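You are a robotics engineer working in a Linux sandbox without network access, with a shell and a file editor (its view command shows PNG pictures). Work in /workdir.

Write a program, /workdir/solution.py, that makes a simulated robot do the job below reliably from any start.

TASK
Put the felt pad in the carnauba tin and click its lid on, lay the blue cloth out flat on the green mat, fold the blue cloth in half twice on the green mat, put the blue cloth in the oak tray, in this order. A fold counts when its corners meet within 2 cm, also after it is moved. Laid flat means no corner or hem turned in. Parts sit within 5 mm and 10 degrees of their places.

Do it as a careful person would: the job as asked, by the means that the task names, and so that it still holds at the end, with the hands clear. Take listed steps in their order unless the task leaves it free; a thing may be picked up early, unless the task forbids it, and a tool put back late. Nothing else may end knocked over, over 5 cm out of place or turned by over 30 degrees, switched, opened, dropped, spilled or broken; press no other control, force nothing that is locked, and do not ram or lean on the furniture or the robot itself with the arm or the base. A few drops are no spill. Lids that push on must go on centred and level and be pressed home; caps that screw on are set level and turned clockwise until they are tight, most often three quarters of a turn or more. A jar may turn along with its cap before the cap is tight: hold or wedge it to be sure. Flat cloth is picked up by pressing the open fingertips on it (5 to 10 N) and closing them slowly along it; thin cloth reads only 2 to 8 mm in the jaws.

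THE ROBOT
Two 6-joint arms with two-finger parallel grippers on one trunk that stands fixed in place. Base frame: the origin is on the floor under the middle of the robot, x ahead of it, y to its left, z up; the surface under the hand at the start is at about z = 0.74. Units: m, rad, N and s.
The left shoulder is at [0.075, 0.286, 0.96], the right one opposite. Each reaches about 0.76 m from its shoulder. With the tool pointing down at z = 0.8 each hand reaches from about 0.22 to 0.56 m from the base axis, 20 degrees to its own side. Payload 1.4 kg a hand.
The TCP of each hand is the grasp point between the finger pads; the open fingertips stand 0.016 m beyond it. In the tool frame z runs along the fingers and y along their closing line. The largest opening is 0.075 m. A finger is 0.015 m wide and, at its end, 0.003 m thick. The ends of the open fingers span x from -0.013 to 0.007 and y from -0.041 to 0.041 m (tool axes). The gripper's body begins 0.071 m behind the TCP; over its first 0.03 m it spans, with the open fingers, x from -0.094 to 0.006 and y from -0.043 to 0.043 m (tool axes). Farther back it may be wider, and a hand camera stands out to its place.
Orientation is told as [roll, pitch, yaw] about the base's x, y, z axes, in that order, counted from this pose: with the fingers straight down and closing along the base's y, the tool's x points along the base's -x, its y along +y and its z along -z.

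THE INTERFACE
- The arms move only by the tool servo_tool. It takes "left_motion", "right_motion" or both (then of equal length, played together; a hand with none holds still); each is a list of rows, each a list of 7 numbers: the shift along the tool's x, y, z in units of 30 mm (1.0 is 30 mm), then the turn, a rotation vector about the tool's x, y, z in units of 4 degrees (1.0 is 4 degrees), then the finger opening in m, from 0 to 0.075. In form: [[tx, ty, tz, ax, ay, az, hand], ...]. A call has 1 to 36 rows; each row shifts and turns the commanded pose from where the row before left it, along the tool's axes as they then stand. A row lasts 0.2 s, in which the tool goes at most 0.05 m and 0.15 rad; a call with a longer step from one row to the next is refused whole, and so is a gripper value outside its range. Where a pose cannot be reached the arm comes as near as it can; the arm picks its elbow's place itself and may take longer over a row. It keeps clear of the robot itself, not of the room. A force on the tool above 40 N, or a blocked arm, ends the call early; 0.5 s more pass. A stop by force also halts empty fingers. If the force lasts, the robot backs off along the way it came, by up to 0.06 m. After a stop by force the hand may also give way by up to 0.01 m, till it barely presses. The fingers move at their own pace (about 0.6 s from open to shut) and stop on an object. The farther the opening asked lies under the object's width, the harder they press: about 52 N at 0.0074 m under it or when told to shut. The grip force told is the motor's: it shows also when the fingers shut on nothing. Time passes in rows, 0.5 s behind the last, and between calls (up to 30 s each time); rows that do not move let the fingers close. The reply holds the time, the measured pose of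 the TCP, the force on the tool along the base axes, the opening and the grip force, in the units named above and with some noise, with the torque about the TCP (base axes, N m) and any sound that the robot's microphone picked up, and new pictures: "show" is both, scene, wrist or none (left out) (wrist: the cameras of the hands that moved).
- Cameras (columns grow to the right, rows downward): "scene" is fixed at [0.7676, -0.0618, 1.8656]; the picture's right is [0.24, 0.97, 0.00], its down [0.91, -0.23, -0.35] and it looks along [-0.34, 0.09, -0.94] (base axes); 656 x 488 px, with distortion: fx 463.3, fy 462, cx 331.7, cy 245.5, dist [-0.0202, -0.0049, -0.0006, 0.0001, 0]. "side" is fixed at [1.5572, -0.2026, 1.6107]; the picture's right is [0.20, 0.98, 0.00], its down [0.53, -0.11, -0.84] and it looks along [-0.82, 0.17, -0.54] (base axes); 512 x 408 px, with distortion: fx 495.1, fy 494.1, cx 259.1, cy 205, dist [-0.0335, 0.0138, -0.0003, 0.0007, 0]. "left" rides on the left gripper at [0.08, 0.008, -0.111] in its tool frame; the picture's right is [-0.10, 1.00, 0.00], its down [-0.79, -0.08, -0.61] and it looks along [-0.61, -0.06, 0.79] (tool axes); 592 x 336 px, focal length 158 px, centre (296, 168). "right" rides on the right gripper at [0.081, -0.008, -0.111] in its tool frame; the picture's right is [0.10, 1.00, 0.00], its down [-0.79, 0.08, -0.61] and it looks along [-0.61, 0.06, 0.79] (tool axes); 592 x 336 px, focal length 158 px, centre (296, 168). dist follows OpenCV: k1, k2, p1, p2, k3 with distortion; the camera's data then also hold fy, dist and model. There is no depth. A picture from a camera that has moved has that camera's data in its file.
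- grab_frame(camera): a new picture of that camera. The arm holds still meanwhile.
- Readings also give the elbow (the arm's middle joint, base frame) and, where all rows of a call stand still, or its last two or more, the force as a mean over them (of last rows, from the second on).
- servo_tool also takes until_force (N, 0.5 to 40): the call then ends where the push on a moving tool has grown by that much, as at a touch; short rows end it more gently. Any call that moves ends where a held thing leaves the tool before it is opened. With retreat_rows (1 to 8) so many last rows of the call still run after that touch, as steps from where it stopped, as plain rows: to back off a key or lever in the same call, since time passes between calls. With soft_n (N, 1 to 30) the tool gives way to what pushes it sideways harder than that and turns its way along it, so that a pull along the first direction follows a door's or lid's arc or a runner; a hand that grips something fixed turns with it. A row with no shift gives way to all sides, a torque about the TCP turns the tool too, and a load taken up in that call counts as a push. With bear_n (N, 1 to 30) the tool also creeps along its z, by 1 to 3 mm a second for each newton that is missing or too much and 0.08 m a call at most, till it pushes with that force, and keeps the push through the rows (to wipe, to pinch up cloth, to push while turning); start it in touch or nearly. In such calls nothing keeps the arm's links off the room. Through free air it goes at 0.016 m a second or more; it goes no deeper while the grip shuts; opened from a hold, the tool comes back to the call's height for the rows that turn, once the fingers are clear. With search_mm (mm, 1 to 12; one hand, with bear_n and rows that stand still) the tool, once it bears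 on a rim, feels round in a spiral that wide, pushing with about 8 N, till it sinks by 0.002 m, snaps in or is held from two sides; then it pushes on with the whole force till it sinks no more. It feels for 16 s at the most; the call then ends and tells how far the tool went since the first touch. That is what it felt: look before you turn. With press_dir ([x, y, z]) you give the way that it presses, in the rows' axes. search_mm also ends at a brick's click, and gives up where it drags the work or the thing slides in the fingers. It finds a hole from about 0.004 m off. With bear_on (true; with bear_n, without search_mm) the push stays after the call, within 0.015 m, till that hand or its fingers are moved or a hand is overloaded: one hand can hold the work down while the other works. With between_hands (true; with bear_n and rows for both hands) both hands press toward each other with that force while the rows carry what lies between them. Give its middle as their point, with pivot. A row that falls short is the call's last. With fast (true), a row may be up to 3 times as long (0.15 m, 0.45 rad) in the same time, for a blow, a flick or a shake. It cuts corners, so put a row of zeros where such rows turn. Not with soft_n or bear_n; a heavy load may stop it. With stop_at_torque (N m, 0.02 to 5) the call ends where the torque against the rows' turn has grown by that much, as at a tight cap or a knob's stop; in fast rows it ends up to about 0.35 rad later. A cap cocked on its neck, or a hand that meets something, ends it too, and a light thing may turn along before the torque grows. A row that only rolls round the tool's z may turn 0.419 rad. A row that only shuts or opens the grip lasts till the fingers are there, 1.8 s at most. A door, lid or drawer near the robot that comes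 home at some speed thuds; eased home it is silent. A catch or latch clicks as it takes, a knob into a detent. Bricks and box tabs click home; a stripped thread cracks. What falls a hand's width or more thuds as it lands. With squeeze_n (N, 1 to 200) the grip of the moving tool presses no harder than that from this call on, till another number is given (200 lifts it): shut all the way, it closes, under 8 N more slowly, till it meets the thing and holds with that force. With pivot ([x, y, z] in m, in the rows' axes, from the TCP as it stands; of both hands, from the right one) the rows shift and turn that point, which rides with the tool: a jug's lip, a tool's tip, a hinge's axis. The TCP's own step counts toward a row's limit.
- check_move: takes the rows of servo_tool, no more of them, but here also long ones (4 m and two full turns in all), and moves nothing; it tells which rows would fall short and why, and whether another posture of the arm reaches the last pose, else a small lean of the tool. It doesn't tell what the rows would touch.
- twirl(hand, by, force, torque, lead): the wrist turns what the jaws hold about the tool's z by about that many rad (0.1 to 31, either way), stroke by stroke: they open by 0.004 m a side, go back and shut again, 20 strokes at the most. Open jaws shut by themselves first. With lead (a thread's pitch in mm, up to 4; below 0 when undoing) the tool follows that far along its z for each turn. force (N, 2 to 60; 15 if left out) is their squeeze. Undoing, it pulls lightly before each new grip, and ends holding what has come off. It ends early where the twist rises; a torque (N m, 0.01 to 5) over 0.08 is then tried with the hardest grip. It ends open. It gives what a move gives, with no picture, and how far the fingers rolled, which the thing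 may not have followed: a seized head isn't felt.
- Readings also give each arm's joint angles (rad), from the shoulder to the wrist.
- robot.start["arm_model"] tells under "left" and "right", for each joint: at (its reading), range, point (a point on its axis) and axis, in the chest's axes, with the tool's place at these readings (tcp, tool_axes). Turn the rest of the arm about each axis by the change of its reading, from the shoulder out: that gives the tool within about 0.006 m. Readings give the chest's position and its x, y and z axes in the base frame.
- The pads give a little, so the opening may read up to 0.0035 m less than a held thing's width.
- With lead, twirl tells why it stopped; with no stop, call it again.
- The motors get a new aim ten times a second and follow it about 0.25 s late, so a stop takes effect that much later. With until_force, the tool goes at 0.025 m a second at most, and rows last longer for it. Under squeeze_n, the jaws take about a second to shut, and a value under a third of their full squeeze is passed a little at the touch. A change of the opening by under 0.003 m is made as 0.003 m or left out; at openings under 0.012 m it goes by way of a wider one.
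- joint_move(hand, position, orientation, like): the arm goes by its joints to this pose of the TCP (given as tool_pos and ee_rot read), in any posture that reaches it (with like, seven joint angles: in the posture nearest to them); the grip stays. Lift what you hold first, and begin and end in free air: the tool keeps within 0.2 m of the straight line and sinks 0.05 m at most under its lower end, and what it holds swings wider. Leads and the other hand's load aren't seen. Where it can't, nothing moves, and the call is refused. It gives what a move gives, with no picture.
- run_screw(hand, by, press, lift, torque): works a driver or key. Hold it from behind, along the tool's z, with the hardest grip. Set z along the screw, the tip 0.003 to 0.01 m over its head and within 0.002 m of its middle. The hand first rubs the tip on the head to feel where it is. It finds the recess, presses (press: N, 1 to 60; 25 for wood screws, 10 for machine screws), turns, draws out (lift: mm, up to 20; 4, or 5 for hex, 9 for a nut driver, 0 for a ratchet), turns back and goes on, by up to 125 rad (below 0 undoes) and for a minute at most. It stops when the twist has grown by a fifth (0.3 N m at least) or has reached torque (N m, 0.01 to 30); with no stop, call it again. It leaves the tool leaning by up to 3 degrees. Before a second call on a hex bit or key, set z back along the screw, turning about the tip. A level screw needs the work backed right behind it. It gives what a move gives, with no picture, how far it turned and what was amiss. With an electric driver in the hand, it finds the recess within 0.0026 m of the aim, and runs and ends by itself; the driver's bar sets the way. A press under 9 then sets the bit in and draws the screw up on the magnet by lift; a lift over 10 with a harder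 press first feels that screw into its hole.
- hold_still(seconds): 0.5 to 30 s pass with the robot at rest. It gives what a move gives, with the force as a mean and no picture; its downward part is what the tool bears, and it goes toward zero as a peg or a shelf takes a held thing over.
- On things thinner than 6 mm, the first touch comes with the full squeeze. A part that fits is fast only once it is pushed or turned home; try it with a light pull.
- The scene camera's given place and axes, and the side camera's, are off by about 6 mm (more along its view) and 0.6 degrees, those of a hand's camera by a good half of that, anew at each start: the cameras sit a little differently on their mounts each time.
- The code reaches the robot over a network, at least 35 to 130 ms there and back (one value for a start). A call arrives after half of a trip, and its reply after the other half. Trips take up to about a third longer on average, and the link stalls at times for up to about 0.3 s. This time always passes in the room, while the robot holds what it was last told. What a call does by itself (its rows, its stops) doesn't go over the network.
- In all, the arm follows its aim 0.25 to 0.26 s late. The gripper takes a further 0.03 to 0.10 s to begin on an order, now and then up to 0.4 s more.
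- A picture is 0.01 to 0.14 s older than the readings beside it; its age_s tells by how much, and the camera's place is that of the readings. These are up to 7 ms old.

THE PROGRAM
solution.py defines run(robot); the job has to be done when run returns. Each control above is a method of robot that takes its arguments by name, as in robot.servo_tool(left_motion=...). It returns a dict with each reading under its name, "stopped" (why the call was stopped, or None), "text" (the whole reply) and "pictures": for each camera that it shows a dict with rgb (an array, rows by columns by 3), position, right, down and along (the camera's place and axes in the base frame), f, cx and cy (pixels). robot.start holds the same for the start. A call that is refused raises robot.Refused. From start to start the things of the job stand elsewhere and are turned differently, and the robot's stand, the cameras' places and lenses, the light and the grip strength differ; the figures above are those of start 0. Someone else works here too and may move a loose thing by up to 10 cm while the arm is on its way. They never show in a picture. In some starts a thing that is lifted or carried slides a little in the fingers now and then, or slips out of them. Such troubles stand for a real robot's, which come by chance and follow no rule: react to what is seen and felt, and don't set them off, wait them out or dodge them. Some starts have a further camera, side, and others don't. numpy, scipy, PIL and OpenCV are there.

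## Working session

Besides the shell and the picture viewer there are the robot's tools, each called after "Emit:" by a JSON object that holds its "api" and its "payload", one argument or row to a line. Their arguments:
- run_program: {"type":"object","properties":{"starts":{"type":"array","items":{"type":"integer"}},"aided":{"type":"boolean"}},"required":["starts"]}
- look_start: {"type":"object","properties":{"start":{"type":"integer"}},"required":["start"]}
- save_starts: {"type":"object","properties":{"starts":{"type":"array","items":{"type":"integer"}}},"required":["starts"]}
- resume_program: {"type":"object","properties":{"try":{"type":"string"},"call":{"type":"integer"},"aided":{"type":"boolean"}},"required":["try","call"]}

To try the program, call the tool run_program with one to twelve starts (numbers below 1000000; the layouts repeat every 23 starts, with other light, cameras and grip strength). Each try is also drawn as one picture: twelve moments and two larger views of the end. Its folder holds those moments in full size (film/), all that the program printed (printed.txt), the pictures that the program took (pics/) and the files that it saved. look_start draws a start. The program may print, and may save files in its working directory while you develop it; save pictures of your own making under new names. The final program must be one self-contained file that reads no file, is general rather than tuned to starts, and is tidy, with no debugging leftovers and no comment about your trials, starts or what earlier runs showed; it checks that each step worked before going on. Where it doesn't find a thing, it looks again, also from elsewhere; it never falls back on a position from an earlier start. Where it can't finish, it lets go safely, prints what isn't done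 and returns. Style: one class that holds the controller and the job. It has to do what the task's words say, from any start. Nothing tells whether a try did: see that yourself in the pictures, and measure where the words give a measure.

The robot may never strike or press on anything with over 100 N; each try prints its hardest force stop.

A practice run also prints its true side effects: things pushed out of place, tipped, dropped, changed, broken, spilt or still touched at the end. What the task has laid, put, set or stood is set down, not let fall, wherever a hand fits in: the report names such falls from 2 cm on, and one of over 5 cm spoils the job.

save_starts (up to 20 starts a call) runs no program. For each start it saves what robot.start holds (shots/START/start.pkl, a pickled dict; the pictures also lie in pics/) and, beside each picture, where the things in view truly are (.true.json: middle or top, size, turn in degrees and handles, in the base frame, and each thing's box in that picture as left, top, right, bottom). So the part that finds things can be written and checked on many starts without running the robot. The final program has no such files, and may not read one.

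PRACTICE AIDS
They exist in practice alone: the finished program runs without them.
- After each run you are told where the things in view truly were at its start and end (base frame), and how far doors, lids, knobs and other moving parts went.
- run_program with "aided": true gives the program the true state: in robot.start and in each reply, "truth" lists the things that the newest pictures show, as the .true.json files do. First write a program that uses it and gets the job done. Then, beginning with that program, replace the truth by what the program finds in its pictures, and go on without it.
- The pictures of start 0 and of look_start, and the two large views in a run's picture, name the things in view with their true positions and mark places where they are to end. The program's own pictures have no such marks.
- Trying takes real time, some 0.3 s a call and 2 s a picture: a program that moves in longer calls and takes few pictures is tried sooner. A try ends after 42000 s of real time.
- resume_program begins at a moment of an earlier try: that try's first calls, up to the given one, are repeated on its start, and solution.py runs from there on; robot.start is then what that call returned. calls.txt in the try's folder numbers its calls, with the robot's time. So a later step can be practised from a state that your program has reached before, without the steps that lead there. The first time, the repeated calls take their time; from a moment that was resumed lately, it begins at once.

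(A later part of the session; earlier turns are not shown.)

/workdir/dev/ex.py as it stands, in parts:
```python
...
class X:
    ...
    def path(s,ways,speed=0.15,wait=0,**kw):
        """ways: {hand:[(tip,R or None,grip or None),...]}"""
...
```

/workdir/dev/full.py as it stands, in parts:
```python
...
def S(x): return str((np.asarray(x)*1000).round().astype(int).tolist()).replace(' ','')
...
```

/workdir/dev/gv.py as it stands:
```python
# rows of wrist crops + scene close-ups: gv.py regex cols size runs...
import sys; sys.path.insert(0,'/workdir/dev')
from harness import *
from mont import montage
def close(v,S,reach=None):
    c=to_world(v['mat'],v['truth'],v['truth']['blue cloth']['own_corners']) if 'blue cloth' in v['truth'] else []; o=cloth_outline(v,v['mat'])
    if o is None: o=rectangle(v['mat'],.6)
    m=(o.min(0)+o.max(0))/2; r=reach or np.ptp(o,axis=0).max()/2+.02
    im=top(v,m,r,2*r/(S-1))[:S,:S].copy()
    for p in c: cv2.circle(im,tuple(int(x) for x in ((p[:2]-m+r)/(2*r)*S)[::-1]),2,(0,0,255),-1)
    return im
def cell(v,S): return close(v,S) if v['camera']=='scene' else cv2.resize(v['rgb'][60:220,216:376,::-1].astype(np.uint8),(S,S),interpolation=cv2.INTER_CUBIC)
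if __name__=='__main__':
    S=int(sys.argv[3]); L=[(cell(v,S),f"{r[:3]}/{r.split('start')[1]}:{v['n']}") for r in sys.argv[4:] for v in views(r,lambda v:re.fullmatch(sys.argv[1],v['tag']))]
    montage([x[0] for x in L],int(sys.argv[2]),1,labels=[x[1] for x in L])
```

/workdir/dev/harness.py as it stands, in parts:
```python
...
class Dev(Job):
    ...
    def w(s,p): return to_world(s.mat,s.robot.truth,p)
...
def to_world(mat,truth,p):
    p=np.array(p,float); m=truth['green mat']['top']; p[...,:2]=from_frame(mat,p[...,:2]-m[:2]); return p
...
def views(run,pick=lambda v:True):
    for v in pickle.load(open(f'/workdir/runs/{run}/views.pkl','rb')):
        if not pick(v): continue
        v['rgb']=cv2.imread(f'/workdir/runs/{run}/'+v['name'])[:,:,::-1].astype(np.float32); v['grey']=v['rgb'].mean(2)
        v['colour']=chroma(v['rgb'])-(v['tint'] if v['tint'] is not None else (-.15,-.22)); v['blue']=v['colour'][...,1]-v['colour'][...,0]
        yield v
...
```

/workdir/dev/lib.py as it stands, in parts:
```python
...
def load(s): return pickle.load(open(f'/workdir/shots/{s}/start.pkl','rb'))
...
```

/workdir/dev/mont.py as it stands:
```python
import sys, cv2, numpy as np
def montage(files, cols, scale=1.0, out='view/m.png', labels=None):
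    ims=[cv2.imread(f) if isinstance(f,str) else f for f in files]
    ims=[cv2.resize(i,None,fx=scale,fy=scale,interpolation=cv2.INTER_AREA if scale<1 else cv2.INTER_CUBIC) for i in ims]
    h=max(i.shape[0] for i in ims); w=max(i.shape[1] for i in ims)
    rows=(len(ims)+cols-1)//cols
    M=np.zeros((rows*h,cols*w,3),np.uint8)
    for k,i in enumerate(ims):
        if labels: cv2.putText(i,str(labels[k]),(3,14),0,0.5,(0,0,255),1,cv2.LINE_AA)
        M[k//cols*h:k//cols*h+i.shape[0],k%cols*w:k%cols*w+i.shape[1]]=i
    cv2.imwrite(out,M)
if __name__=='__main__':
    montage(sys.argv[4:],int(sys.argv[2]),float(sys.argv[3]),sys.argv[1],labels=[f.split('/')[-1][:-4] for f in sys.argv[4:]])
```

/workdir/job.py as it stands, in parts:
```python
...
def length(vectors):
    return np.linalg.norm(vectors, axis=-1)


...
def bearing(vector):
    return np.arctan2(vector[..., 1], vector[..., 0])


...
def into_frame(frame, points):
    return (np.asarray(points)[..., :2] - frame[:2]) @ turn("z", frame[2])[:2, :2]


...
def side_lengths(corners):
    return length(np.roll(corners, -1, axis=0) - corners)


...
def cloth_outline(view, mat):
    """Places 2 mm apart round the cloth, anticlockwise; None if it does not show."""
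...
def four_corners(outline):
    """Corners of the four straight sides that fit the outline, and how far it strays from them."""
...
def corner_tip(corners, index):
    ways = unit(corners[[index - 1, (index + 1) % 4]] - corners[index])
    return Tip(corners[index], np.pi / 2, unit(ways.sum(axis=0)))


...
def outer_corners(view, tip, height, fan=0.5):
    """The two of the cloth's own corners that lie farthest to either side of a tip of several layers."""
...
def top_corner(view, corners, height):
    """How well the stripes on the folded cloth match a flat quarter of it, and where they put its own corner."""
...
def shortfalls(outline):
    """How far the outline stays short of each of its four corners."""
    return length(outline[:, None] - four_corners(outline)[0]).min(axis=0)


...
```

View /workdir/view/m.png

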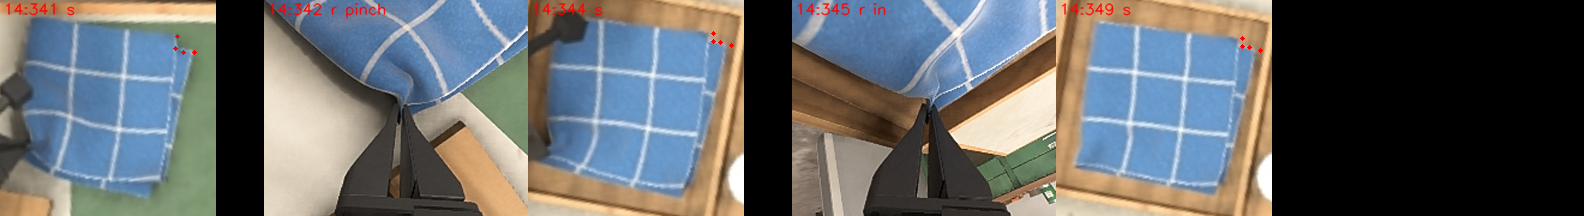

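```bash
cd /workdir; cat > dev/t.py <<'E'
import sys; sys.path.insert(0,'/workdir/dev')
from gv import *
import glob
from full import S
R=[]
for p in sorted(sum([glob.glob(f'/workdir/runs/{n}_*') for n in sys.argv[1:]],[])):
    r=os.path.basename(p); V=pickle.load(open(p+'/views.pkl','rb'))
    for i,v in enumerate(V):
        if v['tag']=='f1':
            C=lambda v:to_world(v['mat'],v['truth'],v['truth']['blue cloth']['own_corners'])
            fl=[w for w in V[:i] if w['camera']=='scene'][-1]; last=[w['tag'] for w in V[:i] if w['tag'] in('ai','ao','Ui','Uo')][-1]
            nx=[w for w in V[i+1:] if w['camera']=='scene'][:2]
            fl,=views(r,lambda w:w['n']==fl['n']); ol=cloth_outline(fl,fl['mat'])
            c=four_corners(ol)[0]; a=C(fl); o=length(a[:,None,:2]-c).argmin(0); a=a[o]; e=C(v)[o]
            R+=list(zip(a[:,2]-TABLE,shortfalls(ol),range(4)))
            if len(nx)==2 and nx[1]['tag']=='f2':
                g=C(nx[1])[o]
                print(r[:3]+'/'+r.split('start')[1],last,'short',S(shortfalls(ol)),'z',S(a[:,2]-TABLE),'f1',S(e[:,2]-TABLE),'f2',S(g[:,2]-TABLE),S(length(g[2,:2]-g[3,:2])))
R=np.array(R)
for k in range(4): print(k,np.corrcoef(R[R[:,2]==k,:2].T)[0,1])
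E
python dev/t.py 190 196 198; for r in 198_start0 198_start4; do grep -B7 -m1 "would not go under" runs/$r/log.txt | cut -c1-200; done
```

```text
190/11 ai short [3,4,3,1] z [1,5,6,6] f1 [12,15,9,1] f2 [7,9,5,14] 16
190/13 ao short [5,2,2,4] z [1,1,2,5] f1 [4,6,7,1] f2 [1,2,2,24] 58
190/18 ai short [4,5,5,1] z [8,7,1,3] f1 [1,11,3,1] f2 [1,10,9,14] 14
190/20 ao short [3,2,3,5] z [1,8,8,1] f1 [4,8,9,1] f2 [3,6,6,9] 4
190/5 ao short [3,9,6,3] z [9,19,5,3] f1 [6,21,4,1] f2 [5,10,2,14] 25
190/7 ao short [5,4,1,5] z [1,2,1,1] f1 [3,3,3,3] f2 [2,2,9,10] 5
196/0 ai short [2,5,5,3] z [3,2,7,1] f1 [1,4,6,5] f2 [1,3,1,1] 30
196/0 ao short [5,7,2,2] z [1,5,7,6] f1 [6,11,12,1] f2 [1,2,1,14] 22
196/10 ai short [3,5,7,1] z [1,10,13,9] f1 [9,16,18,3] f2 [4,8,15,21] 27
196/10 ao short [6,8,2,4] z [1,17,1,2] f1 [10,21,2,2] f2 [2,8,7,6] 17
196/14 ai short [2,3,7,4] z [1,1,3,3] f1 [7,7,11,6] f2 [5,5,1,11] 4
196/14 ao short [3,2,4,4] z [4,1,11,1] f1 [5,5,11,3] f2 [2,3,1,7] 8
196/17 ao short [2,2,2,3] z [2,1,2,8] f1 [2,5,6,1] f2 [1,3,6,16] 10
196/19 ai short [3,4,7,3] z [1,9,3,3] f1 [9,13,4,7] f2 [3,3,6,3] 30
196/19 ai short [4,9,4,4] z [3,16,11,1] f1 [6,22,14,3] f2 [5,13,1,10] 10
196/2 ao short [3,6,3,4] z [7,1,10,3] f1 [1,2,15,5] f2 [1,2,1,11] 4
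196/22 ao short [8,6,7,4] z [12,1,14,1] f1 [1,7,15,1] f2 [1,4,2,23] 9
196/3 ai short [4,9,2,2] z [6,12,8,13] f1 [1,15,17,6] f2 [1,7,1,21] 20
196/8 ao short [10,4,3,5] z [1,2,2,1] f1 [8,11,6,5] f2 [6,11,8,10] 7
196/9 ai short [3,6,8,3] z [2,5,19,7] f1 [1,11,21,3] f2 [1,3,1,13] 1
198/1 ao short [4,4,4,6] z [1,4,6,9] f1 [3,6,10,1] f2 [3,4,6,13] 12
198/1 ao short [6,9,3,8] z [1,5,7,15] f1 [8,9,11,1] f2 [5,5,5,21] 11
198/11 ao short [5,5,3,5] z [1,2,1,16] f1 [1,7,5,4] f2 [1,3,5,22] 28
198/13 ao short [3,3,4,4] z [1,2,7,12] f1 [2,4,9,1] f2 [2,5,8,21] 15
198/14 ai short [7,6,9,3] z [1,1,11,1] f1 [3,6,14,6] f2 [5,4,6,12] 18
198/16 ai short [4,6,4,7] z [1,1,4,17] f1 [12,10,16,1] f2 [3,3,7,25] 25
198/19 ao short [4,4,5,3] z [1,5,19,6] f1 [1,3,22,1] f2 [1,7,8,25] 22
198/3 ao short [5,2,5,4] z [1,5,6,7] f1 [9,11,13,1] f2 [1,2,17,20] 10
198/5 ai short [1,3,4,5] z [5,8,1,14] f1 [1,13,13,1] f2 [1,6,3,8] 117
198/6 ai short [1,3,8,8] z [5,1,11,4] f1 [1,3,22,12] f2 [1,2,3,8] 11
198/8 ao short [5,5,4,5] z [1,6,4,18] f1 [2,7,11,1] f2 [1,7,5,19] 12
0 0.05835122575363657
1 0.5780553081709682
2 0.452564149192391
3 0.38346020933425395
#242 t398+1.5 sweep l[0.323 0.055 0.754] F[0 0 1] w5.1 g0 
#243 t399+1.5 sweep l[0.322 0.054 0.754] F[0 0 0] w2.9 g7 
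OFF l2.9/7 [28,24] [26,12]
#245 t401+1.9 sweep l[0.324 0.07  0.767] F[ 0 -2 -1] w2.9 g8 r[ 0.333 -0.037  0.758] F[ 1  2 -1] w4.0 g19 
#246 t402+1.2 take_end r[ 0.318 -0.04   0.761] F[2 2 1] w74.8 g0 
#247 t404+1.6 sweep l[0.329 0.05  0.787] F[-4 -2  0] w2.9 g7 r[ 0.318 -0.061  0.786] F[3 3 0] w74.8 g0 
#248 t405+0.8 scoop r[ 0.315 -0.056  0.785] F[0 0 0] w74.8 g0 
OFF the finger would not go under the hem
#275 t474+1.0 sweep l[0.317 0.045 0.753] F[0 0 0] w4.6 g0 
#276 t476+1.6 sweep l[0.318 0.044 0.754] F[0 1 0] w2.9 g8 
OFF l2.9/8 [22,17] [18,15]
#278 t478+1.9 sweep l[0.321 0.067 0.764] F[ 0 -1 -1] w2.9 g8 r[ 0.338 -0.042  0.753] F[1 2 0] w7.8 g0 
#279 t479+1.2 take_end r[ 0.319 -0.041  0.757] F[ 3  1 -1] w74.5 g0 
#280 t480+1.7 sweep l[0.329 0.045 0.788] F[-4 -1  0] w2.9 g8 r[ 0.32  -0.064  0.783] F[0 1 0] w74.5 g0 
#281 t481+0.8 scoop r[ 0.317 -0.059  0.784] F[-1  0  0] w74.5 g0 
OFF the finger would not go under the hem
```

```bash
cd /workdir; cat > dev/tv.py <<'E'
import sys; sys.path.insert(0,'/workdir/dev')
from gv import *
import glob
L=[];N=[]
for p in sorted(sum([glob.glob(f'/workdir/runs/{n}_*') for n in sys.argv[1:]],[])):
    r=os.path.basename(p)
    for v in views(r,lambda v:v['tag']=='f2'):
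        t=to_world(v['mat'],v['truth'],v['truth']['blue cloth']['own_corners'])
        if length(t[:,:2].mean(0)-v['tray'][:2])<.16:
            L.append(close(v,300)); N.append(r[:3]+'/'+r.split('start')[1]+' %.0f/%.0f'%(length(t[:,None,:2]-t[:,:2]).max()*1000,length(t[:,None]-t).max()*1000))
montage(L,5,1,labels=N)
E
python dev/tv.py 196 198 189
```

```text
(no output)
```

View /workdir/view/m.png

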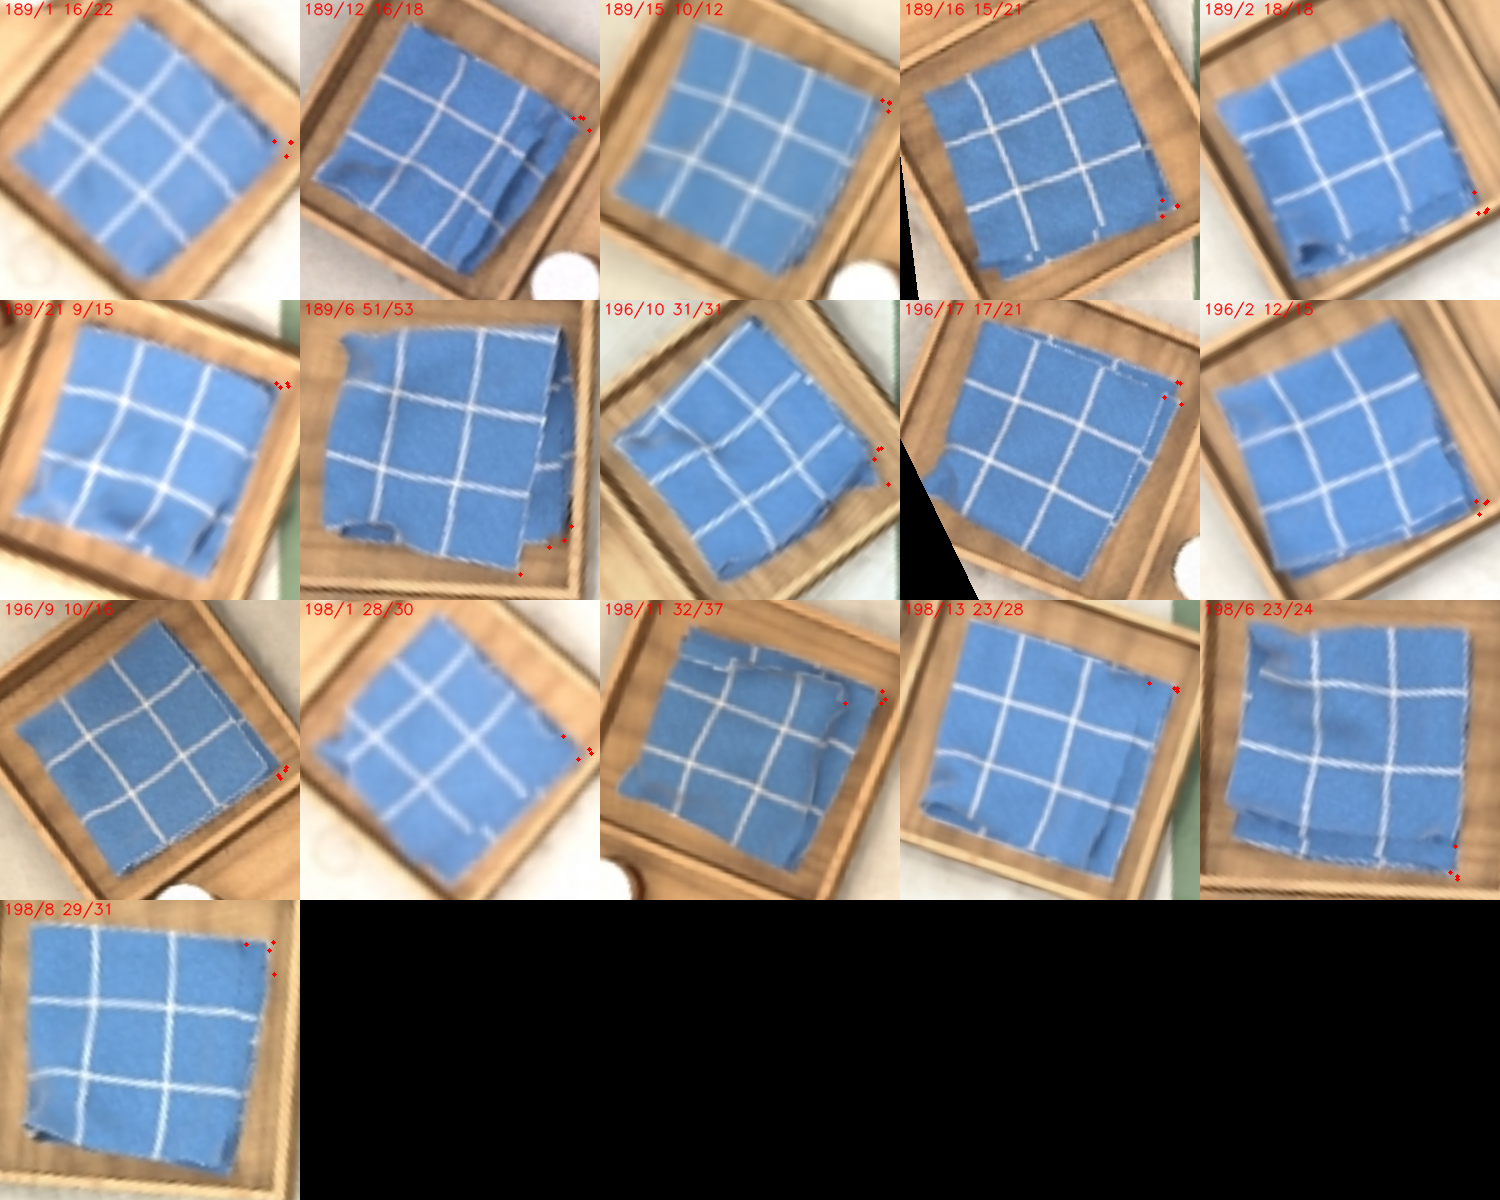

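```bash
cd /workdir; cat > dev/t.py <<'E'
import sys; sys.path.insert(0,'/workdir/dev')
from gv import *
import glob
from full import S
C=lambda v:to_world(v['mat'],v['truth'],v['truth']['blue cloth']['own_corners'])
for r in '198_start8 198_start13 198_start16 198_start1 198_start6 196_start10 196_start9'.split():
    V=[v for v in pickle.load(open(f'runs/{r}/views.pkl','rb')) if v['camera']=='scene' and len(v['tag'])<3 and v['truth']['blue cloth']['lies_open']>.75]
    print(r,' '.join(v['tag']+S(C(v)[:,2]-TABLE) for v in V))
D=[]
for p in sorted(sum([glob.glob(f'/workdir/runs/{n}_*') for n in (189,190,196,198)],[])):
    r=os.path.basename(p); V=pickle.load(open(p+'/views.pkl','rb')); last=None
    for v in views(r,lambda v:v['tag']=='f2'):
        sw=[w for w in V if w['tag']=='sw' and w['n']<v['n']][-1]; a=C(sw); o=np.lexsort((a[:,2],a[:,0]>a[:,0].mean()))[[2,3,1,0]]; t=C(v)[o]
        tray=length(t[:,:2].mean(0)-v['tray'][:2])<.16
        if last==(sw['n'],tray): continue
        last=(sw['n'],tray); D.append((r,v['n'],tray,t))
pickle.dump(D,open('dev/sq.pkl','wb')); print(len(D))
E
python dev/t.py; cat > dev/t2.py <<'E'
import sys; sys.path.insert(0,'/workdir/dev')
from gv import *
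from full import S
for r,n,tray,t in pickle.load(open('dev/sq.pkl','rb')):
    v,=views(r,lambda v:v['n']==n); c=four_corners(cloth_outline(v,v['mat']))[0]; c=np.roll(c,-length(c-t[0,:2]).argmin(),axis=0); lv=TRAY_FLOOR if tray else TABLE
    d=length(t[:,None,:2]-t[:,:2]).max()
    if d>.045: continue
    e=outer_corners(v,corner_tip(c,0),lv+.004); neat,top_=top_corner(v,c,lv+.008); F=np.r_[c[0],bearing(c[0]-c[2])-np.pi/4]; I=lambda p:S(into_frame(F,p))
    print(r[1:3]+'/'+r.split('start')[1],'mT'[int(tray)],S(d),I(t),'e',I(e),'t',I(top_),'%.0f'%(100*neat))
E
python dev/t2.py | sed 's/\],\[/ /g; s/[][]//g'
```

```text
198_start8 ao[1,5,8,27] C[1,5,7,16] C[1,4,6,16] P[1,7,4,14] P[1,6,4,18]
198_start13 ao[1,1,17,12] P[1,2,9,11] P[1,2,7,12]
198_start16 ai[7,1,2,11] ai[13,1,11,1] C[12,1,8,1] C[10,1,8,1] C[9,1,7,1] Uo[1,10,20,18] ai[1,5,3,19] P[1,1,4,19] C[1,1,4,16] P[1,1,4,17]
198_start1 ao[1,5,9,6] P[1,4,6,6] P[1,4,6,9] ao[1,7,9,18] C[1,7,6,19] P[1,6,5,18] P[1,6,4,18] ao[1,16,8,18] C[1,12,5,14] P[1,5,5,15] P[1,5,7,15]
198_start6 ao[1,6,23,11] C[1,6,14,13] P[1,1,13,7] P[1,1,13,8] P[1,1,12,8] ai[8,1,12,5] P[6,1,13,4] P[5,1,11,4]
196_start10 ai[9,4,9,15] P[9,1,8,15] P[10,1,9,13] Q[1,1,13,11] ao[1,1,1,21] P[1,2,1,22] P[1,2,1,17]
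196_start9 ai[11,12,5,26] C[11,12,5,18] P[6,3,5,17] P[7,2,5,19]
60
89/1 m 15 -12,-2 -10,1 -2,-11 -14,-4 e 1,-14 -14,3 t -8,4 88
89/1 T 16 0,5 1,6 6,-6 -10,-3 e 2,-9 -10,3 t -4,2 81
89/12 m 14 -12,-5 -10,-2 2,-6 -13,-5 e 0,-6 -10,0 t 5,5 94
89/12 T 16 -8,3 -6,4 4,-2 -12,-1 e 1,-7 -10,1 t 2,8 78
89/15 m 11 -2,-6 -2,-4 2,-8 -5,1 e 2,-10 -10,3 t -3,2 90
89/15 T 10 6,3 5,4 8,-2 0,4 e 5,-5 0,1 t 2,2 78
89/16 m 15 -17,-4 -14,1 -3,-6 -18,-4 e 1,-5 -5,0 t -10,4 86
89/16 T 15 -2,3 -1,2 2,-12 -10,-7 e -3,-1 -7,1 t -4,0 93
89/2 T 18 4,3 5,1 4,-4 -13,-1 e 0,-7 -9,3 t -10,5 85
89/21 m 6 -6,-3 -3,-4 -8,-1 -7,-4 e 0,-5 -8,1 t -2,3 90
89/21 T 9 5,5 6,4 1,1 -3,3 e 3,-4 -1,3 t 0,7 79
90/11 T 34 -19,0 -16,0 2,-24 -6,-31 e 0,-30 -22,-2 t -2,-24 87
90/13 T 35 -19,-5 -23,-5 1,0 -33,-3 e 1,-6 -2,-2 t -17,6 90
90/18 m 21 -12,-2 -19,-1 0,-10 -10,0 e 1,-11 -13,2 t -5,2 89
90/18 T 18 -4,2 -11,-1 1,-14 -14,-7 e 1,-18 -8,0 t -11,-5 86
90/20 m 14 -13,-1 -7,1 -1,-8 -5,-5 e 1,-11 -10,2 t -2,-1 94
90/20 T 15 -2,3 1,2 4,-11 -4,-7 e 2,-13 -4,0 t -1,1 77
90/5 m 29 -23,-2 -32,2 -4,-6 -26,5 e 0,-12 -27,4 t -10,4 82
90/5 T 38 -15,2 -26,2 6,-18 -16,-7 e 4,-27 -23,-1 t -10,-10 84
90/7 m 12 -12,-4 -5,-3 0,-5 -3,-1 e 2,-7 -7,3 t 4,1 92
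90/7 T 11 -2,3 3,4 5,-5 -2,-1 e 3,-7 -2,1 t 3,4 87
96/0 m 22 -14,-11 -17,-7 0,-6 -19,5 e 1,-7 -24,7 t -7,4 85
96/10 m 27 -16,2 -20,2 5,-8 -22,-7 e 7,-9 -9,2 t 5,1 91
96/10 T 31 -12,7 -12,5 15,-7 -9,-3 e 9,-13 -19,3 t 13,0 72
96/10 m 36 -21,-2 -34,3 -16,-2 -1,-11 e -1,-12 -20,1 t -10,4 83
96/14 m 30 -28,-1 -30,-1 -3,-13 -6,-11 e -2,-13 -34,2 t 0,-10 89
96/14 m 26 -21,0 -22,4 1,-9 -7,-6 e 2,-10 -26,4 t -1,-2 91
96/17 m 17 -12,1 -15,3 1,-3 -9,-4 e 1,-4 -15,4 t -5,3 81
96/17 T 17 -9,-1 -11,-1 -1,-15 -15,-16 e -3,-20 -13,-3 t -14,-9 88
96/19 m 37 -28,0 -34,-6 -2,-23 -11,-19 e -1,-27 -33,1 t -6,-10 71
96/2 m 13 -14,1 -12,1 -1,-3 -5,-2 e 0,-7 -12,2 t 0,3 92
96/2 T 12 -4,7 -3,4 3,-4 -7,-2 e 2,-11 -9,4 t -4,2 83
96/22 m 25 -3,0 -7,4 3,-19 -3,-12 e 3,-15 -10,5 t 12,-7 82
96/3 m 34 -23,3 -32,0 -1,-13 -18,-3 e 1,-15 -25,2 t -6,3 91
96/8 m 31 -21,-7 -20,0 1,-22 -5,-20 e 2,-24 -24,1 t 3,-10 82
96/9 m 11 -10,0 -7,0 0,-6 -2,-5 e 0,-8 -10,2 t -2,-5 92
96/9 T 10 1,2 2,0 5,-8 2,-8 e 2,-4 -2,0 t 2,-9 79
98/1 m 17 -3,-13 -7,-10 -4,-7 -14,0 e 0,-12 -13,1 t -11,2 87
98/1 T 28 7,6 3,7 3,-5 -21,-1 e 4,-6 -1,3 t -16,0 77
98/1 m 14 -12,-6 -14,-3 0,-2 -4,-13 e 2,-7 -5,2 t 4,1 69
98/11 m 32 -10,-31 -9,-17 1,-1 -26,-10 e 2,-3 -2,1 t 1,4 89
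98/11 T 32 0,0 3,-10 4,-6 -24,-22 e 2,-10 -5,-2 t -6,-5 83
98/13 m 15 0,-7 -3,-6 1,-3 -14,0 e 2,-3 -2,1 t -4,6 91
98/13 T 23 3,1 1,1 4,-1 -19,-2 e 3,-7 -2,-1 t -12,5 88
98/14 m 19 -16,-17 -9,0 -1,-12 -19,-8 e 1,-13 -13,2 t -6,-5 82
98/16 m 31 -25,1 -18,-2 1,-17 -24,-14 e 3,-16 -31,4 t -1,-2 82
98/19 m 24 -5,-6 0,-7 -2,-6 -21,5 e 2,-12 -20,7 t -8,11 70
98/3 m 10 -8,-4 -9,-3 -7,-9 -13,-1 e 1,-19 -12,2 t -5,4 95
98/6 m 14 -1,-8 -3,-5 -3,-4 -14,-4 e 0,-8 -5,-1 t -5,1 90
98/6 T 23 4,3 2,3 -1,-3 -19,-1 e 2,-2 -1,2 t -14,5 73
98/8 m 31 2,-8 2,-29 0,-6 -11,-1 e 1,-7 -13,2 t -1,5 94
98/8 T 29 1,3 4,-20 -2,-4 -18,-2 e -1,-3 -4,0 t -9,2 85
```

```bash
cd /workdir; cat > dev/t.py <<'E'
import sys; sys.path.insert(0,'/workdir/dev')
from gv import *
import glob
from full import S
C=lambda v:to_world(v['mat'],v['truth'],v['truth']['blue cloth']['own_corners'])
R=[]
for p in sorted(sum([glob.glob(f'/workdir/runs/{n}_*') for n in (189,190,196,198)],[])):
    r=os.path.basename(p)
    for v in views(r,lambda v:v['tag']=='sw'):
        a=C(v); t=a[np.lexsort((a[:,2],a[:,0]>a[:,0].mean()))[[2,3,1,0]]]; c=four_corners(cloth_outline(v,v['mat']))[0]
        F=np.r_[c[0],bearing(c[1]-c[0])]; out=[]
        for k,j,top_,bot in((2,1,1,0),(3,0,2,3)):
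            q=np.array([c[k],c[j],(c[0]+c[1])/2,(c[2]+c[3])/2]); neat,tc=top_corner(v,q,TABLE+.004)
            T,B,E,O=[into_frame(F,x) for x in(t[top_],t[bot],tc,c[k])]
            out+=[S(T-B),'T',S(T[1]),'E',S(E[1]),'O',S(O[1]),'dx',S(E[0]-O[0]),'%.0f'%(neat*100),' ']; R.append([(T-B)[1],E[1],O[1],1])
        print(r[1:3]+'/'+r.split('start')[1],*out,S(side_lengths(c)[2]))
R=np.array(R); w=np.linalg.lstsq(R[:,1:],R[:,0],rcond=None)[0]; print(w,R[:,0].std(),(R[:,1:]@w-R[:,0]).std())
E
python dev/t.py
```

```text
89/1 [1,2] T 157 E 162 O 158 dx 3 87   [2,2] T 157 E 159 O 158 dx -2 87   327
89/12 [2,4] T 149 E 152 O 146 dx 4 87   [-1,2] T 162 E 163 O 165 dx -3 94   324
89/15 [-4,2] T 146 E 153 O 144 dx 3 85   [1,-4] T 154 E 165 O 160 dx 1 89   325
89/16 [4,3] T 149 E 154 O 147 dx 3 85   [6,4] T 145 E 149 O 147 dx 6 85   327
89/17 [3,-2] T 159 E 163 O 159 dx 3 89   [-3,1] T 158 E 158 O 159 dx 1 86   326
89/2 [-2,3] T 148 E 150 O 148 dx 3 90   [1,2] T 149 E 150 O 148 dx -3 89   322
89/21 [4,-1] T 156 E 158 O 156 dx 0 84   [9,2] T 149 E 147 O 149 dx 4 87   335
89/4 [-3,3] T 160 E 163 O 152 dx 0 79   [-3,-15] T 141 E 142 O 157 dx 0 84   324
89/6 [-7,12] T 160 E 153 O 160 dx 6 90   [5,3] T 148 E 152 O 147 dx 5 83   329
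90/11 [2,1] T 162 E 165 O 162 dx 1 85   [6,1] T 147 E 147 O 147 dx -2 92   327
90/13 [0,0] T 154 E 160 O 154 dx 3 90   [-2,4] T 159 E 162 O 161 dx -2 92   324
90/18 [-4,-1] T 154 E 163 O 156 dx 0 92   [2,-1] T 156 E 161 O 159 dx -4 93   325
90/20 [5,2] T 149 E 150 O 147 dx 1 87   [2,3] T 162 E 162 O 162 dx 0 93   328
90/22 [-3,1] T 160 E 164 O 154 dx 1 75   [-2,-1] T 153 E 153 O 155 dx -1 77   325
90/5 [-18,-5] T 144 E 162 O 152 dx -4 85   [-6,-2] T 155 E 159 O 158 dx -3 89   329
90/7 [8,3] T 164 E 165 O 160 dx 2 86   [2,4] T 147 E 146 O 146 dx 2 82   327
96/0 [-10,2] T 159 E 164 O 157 dx -6 94   [-11,-20] T 143 E 149 O 162 dx -1 88   336
96/0 [0,2] T 156 E 163 O 159 dx 7 92   [1,1] T 155 E 161 O 158 dx 2 91   326
96/10 [-6,-1] T 142 E 148 O 145 dx 3 90   [4,-3] T 159 E 164 O 166 dx -3 91   325
96/10 [-11,-3] T 140 E 148 O 145 dx 3 92   [5,0] T 161 E 164 O 163 dx -1 92   326
96/14 [-2,1] T 157 E 165 O 156 dx 2 87   [0,-1] T 156 E 160 O 159 dx -2 90   322
96/14 [-2,2] T 158 E 164 O 155 dx 3 87   [1,-2] T 152 E 157 O 157 dx -1 85   323
96/17 [-3,2] T 161 E 164 O 160 dx 2 92   [0,1] T 161 E 159 O 160 dx 0 90   325
96/19 [-21,11] T 155 E 164 O 154 dx -16 87   [16,16] T 162 E 155 O 161 dx -4 89   341
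96/19 [-14,-9] T 148 E 159 O 157 dx 2 88   [1,-3] T 141 E 149 O 145 dx -5 92   323
96/2 [1,-1] T 158 E 164 O 161 dx 6 91   [7,-1] T 158 E 161 O 159 dx 2 94   324
96/22 [-1,4] T 150 E 153 O 146 dx 2 78   [3,-3] T 139 E 144 O 145 dx -1 84   325
96/3 [-13,-6] T 153 E 166 O 160 dx -6 93   [-11,-12] T 147 E 155 O 157 dx -3 93   331
96/8 [3,11] T 151 E 151 O 148 dx 4 91   [2,-1] T 144 E 146 O 144 dx -2 89   324
96/9 [2,1] T 143 E 149 O 146 dx 8 90   [14,-4] T 143 E 154 O 151 dx 5 90   328
98/0 [4,-1] T 149 E 161 O 159 dx 6 91   [8,13] T 156 E 159 O 160 dx 5 88   332
98/1 [0,0] T 158 E 163 O 159 dx 2 86   [1,0] T 156 E 160 O 159 dx -1 89   327
98/1 [-1,1] T 157 E 163 O 159 dx 3 86   [0,0] T 158 E 161 O 159 dx -2 86   324
98/11 [-1,13] T 142 E 152 O 145 dx 3 79   [-8,10] T 147 E 158 O 152 dx 1 81   324
98/13 [-4,1] T 154 E 160 O 152 dx -1 82   [-4,1] T 154 E 158 O 156 dx -2 87   327
98/14 [14,15] T 147 E 153 O 147 dx 5 87   [10,-9] T 133 E 147 O 147 dx -1 89   324
98/16 [2,-2] T 153 E 165 O 156 dx 1 83   [-1,0] T 152 E 157 O 155 dx -4 77   321
98/19 [6,2] T 162 E 164 O 162 dx 2 92   [12,0] T 153 E 157 O 154 dx 3 93   331
98/3 [1,2] T 162 E 161 O 161 dx 1 93   [8,-2] T 159 E 162 O 160 dx -5 91   324
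98/4 [12,7] T 153 E 155 O 151 dx 2 83   [9,16] T 153 E 152 O 151 dx 8 87   333
98/5 [-7,-11] T 150 E 160 O 157 dx -2 85   [-5,-14] T 143 E 148 O 155 dx 1 87   331
98/6 [-3,3] T 149 E 155 O 148 dx 0 75   [-2,-3] T 147 E 160 O 158 dx -1 80   327
98/8 [-2,-19] T 139 E 152 O 158 dx 6 76   [2,-2] T 154 E 160 O 158 dx 0 90   325
[ 0.5   -0.59   0.013] 0.00643495550625487 0.005947057601881897
```

```bash
cd /workdir; cat > dev/t.py <<'E'
import re,glob,os
for p in sorted(sum([glob.glob(f'/workdir/runs/{n}_*') for n in (189,190,196,198)],[])):
    r=os.path.basename(p); T=open(p+'/log.txt').read().split('\n')
    for i,l in enumerate(T):
        if l.startswith('OFF f1') and '[[' in l:
            k=max(j for j in range(i) if T[j].startswith('OFF NL')); W=[re.findall(r'w([\d.]+) g(\d+)',x) for x in T[k:i] if x.startswith('#')]
            W=[w for w in W if len(w)==2 and float(w[0][0])<15]
            def seq(h):
                o=[]
                for w in W:
                    if not o or abs(float(w[h][0])-float(o[-1][0]))>.45: o.append(w[h])
                return ' '.join('/'.join(x) for x in o)
            print(r[1:3]+'/'+r.split('start')[1],l.split()[3],'L',seq(0),'R',seq(1))
E
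python dev/t.py
```

```text
89/1 [[3,-1,8],[3,-2,5]] L 6.7/1 5.1/0 2.9/12 R 6.7/2 5.1/0 2.9/13
89/12 [[1,1,5],[3,-5,3]] L 7.6/0 4.8/0 2.9/8 R 7.0/0 4.6/0 3.4/14
89/15 [[-4,-2,4],[2,4,4]] L 7.1/2 5.3/0 3.0/7 R 6.9/1 4.6/0 3.7/13
89/16 [[3,-5,0],[3,-3,6]] L 7.0/0 4.5/1 3.5/15 R 8.0/0 4.8/0 3.5/17
89/17 [[2,2,2],[2,4,0]] L 7.6/2 4.7/0 2.5/8 R 6.8/1 4.7/0 2.9/8
89/2 [[3,-1,6],[3,1,2]] L 6.7/2 4.4/0 3.4/15 R 8.3/0 4.9/0 3.5/14
89/21 [[2,-9,3],[-2,-4,7]] L 7.2/0 4.8/0 3.5/15 R 8.5/3 5.5/1 4.8/1 3.8/14
89/4 [[-15,3,3],[3,3,6]] L 9.9/12 R 7.8/0 2.9/8
89/6 [[4,-3,5],[12,9,5]] L 6.6/2 3.2/12 R 9.9/21 9.4/19 7.5/0
90/11 [[2,-6,8],[1,-1,3]] L 7.0/2 4.7/0 3.4/19 R 7.4/0 5.1/0 2.7/8
90/13 [[5,2,6],[0,0,2]] L 8.1/0 5.3/0 2.8/12 R 7.0/0 5.0/0 2.8/12
90/18 [[-1,-1,2],[-2,4,10]] L 6.6/1 5.1/0 2.9/7 R 7.4/0 5.1/0 2.9/7
90/20 [[3,-1,8],[2,-6,4]] L 7.3/2 5.3/0 2.8/7 R 7.0/2 4.8/0 3.6/11
90/22 [[0,2,2],[2,3,0]] L 7.6/0 5.0/0 2.9/8 R 6.8/2 5.0/0 2.9/8
90/5 [[-1,5,3],[-4,17,15]] L 8.1/0 5.0/0 2.8/13 R 8.4/0 4.8/0 2.8/13
90/7 [[-3,4,0],[2,-8,0]] L 7.0/0 4.7/0 3.5/18 R 7.4/0 5.1/0 2.7/14
96/0 [[-18,11,1],[2,11,3]] L 7.6/3 2.5/24 5.0/0 2.9/7 R 8.5/0 3.9/1 2.9/8
96/0 [[3,-2,11],[1,0,5]] L 7.0/1 4.8/0 2.9/7 R 7.3/0 5.3/0 2.9/7
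96/10 [[-2,-3,15],[-3,5,7]] L 7.5/2 5.1/0 3.1/8 R 6.8/2 4.4/0 3.4/15
96/10 [[0,5,0],[-5,10,11]] L 7.8/0 4.4/0 3.1/8 R 7.5/2 4.4/1 3.4/15
96/14 [[0,0,5],[-1,-3,0]] L 7.0/4 5.2/0 3.0/7 R 7.0/4 2.6/41 5.2/0 3.0/8
96/14 [[-1,1,8],[-2,-3,0]] L 7.8/2 5.2/0 3.0/7 R 7.4/2 5.2/0 3.0/7
96/17 [[2,0,5],[1,2,3]] L 6.8/1 4.7/0 2.5/8 R 8.3/0 5.0/0 2.9/8
96/19 [[16,-16,3],[11,20,4]] L 10.8/22 R 7.6/0 2.9/8
96/19 [[-2,-1,11],[-8,14,16]] L 7.6/1 3.2/15 R 2.9/20
96/2 [[0,-7,10],[-1,-2,1]] L 7.4/0 5.0/0 2.8/8 R 8.0/0 4.7/0 2.8/12
96/22 [[-4,-4,14],[3,0,6]] L 7.6/0 4.3/0 3.6/15 R 6.8/0 4.3/0 3.2/14
96/3 [[-69,64,12],[46,-29,6]] L 9.6/22 7.2/0 R 7.4/0 2.9/12
96/3 [[-9,16,11],[-7,12,14]] L 9.4/8 8.9/6 4.3/0 2.9/14 R 7.9/0 5.5/0 4.8/0 2.9/12
96/8 [[-4,-3,1],[13,-3,3]] L 7.0/2 4.2/0 3.4/16 R 6.7/1 4.5/0 3.4/16
96/9 [[-3,-13,18],[2,-2,10]] L 7.0/3 4.5/0 3.4/15 R 7.0/4 2.5/42 5.0/0 2.8/9
98/0 [[-12,7,0],[-2,-5,11]] L 7.8/2 4.6/0 3.4/13 R 7.2/1 5.0/0 2.9/7
98/1 [[-1,0,9],[0,-1,3]] L 8.0/0 4.8/0 2.9/12 R 8.0/0 4.8/0 2.9/12
98/1 [[1,2,10],[1,0,1]] L 8.3/0 4.8/0 2.9/12 R 6.7/2 5.1/0 2.9/12
98/11 [[1,-10,2],[0,-3,4]] L 7.0/1 4.4/0 3.4/16 R 7.2/0 5.3/0 2.9/11
98/11 [[24,-3,1],[11,1,6]] L 6.8/3 5.1/0 2.9/13 R 6.8/3 2.7/43 5.1/0 2.9/13
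98/13 [[1,5,8],[1,3,2]] L 7.8/0 3.9/0 2.8/12 R 7.3/2 5.3/0 2.8/12
98/14 [[-9,-9,8],[14,-14,3]] L 7.0/0 4.4/0 3.3/13 R 7.4/0 4.8/0 3.7/13
98/16 [[0,2,15],[-1,-2,2]] L 8.0/0 5.1/0 2.9/13 R 7.4/0 5.1/0 2.9/13
98/19 [[0,-13,21],[2,-4,2]] L 8.6/0 4.7/0 3.2/15 R 6.8/1 5.0/0 2.9/8
98/3 [[-2,-9,12],[1,-1,2]] L 7.7/0 5.3/0 2.9/13 R 7.0/0 5.3/0 2.9/12
98/4 [[15,-10,5],[3,-10,5]] L 6.9/3 4.6/2 3.6/14 R 7.1/2 4.2/1 3.4/10
98/5 [[-12,6,12],[-12,8,12]] L 8.7/21 6.4/1 8.1/1 3.1/14 R 10.1/27
98/6 [[-2,2,10],[2,1,2]] L 8.3/0 4.9/0 2.9/7 R 7.5/1 5.3/0 2.9/11
98/8 [[-2,-1,10],[-19,4,5]] L 7.3/0 2.8/9 R 9.8/24 2.5/19 7.3/0 2.8/8
```

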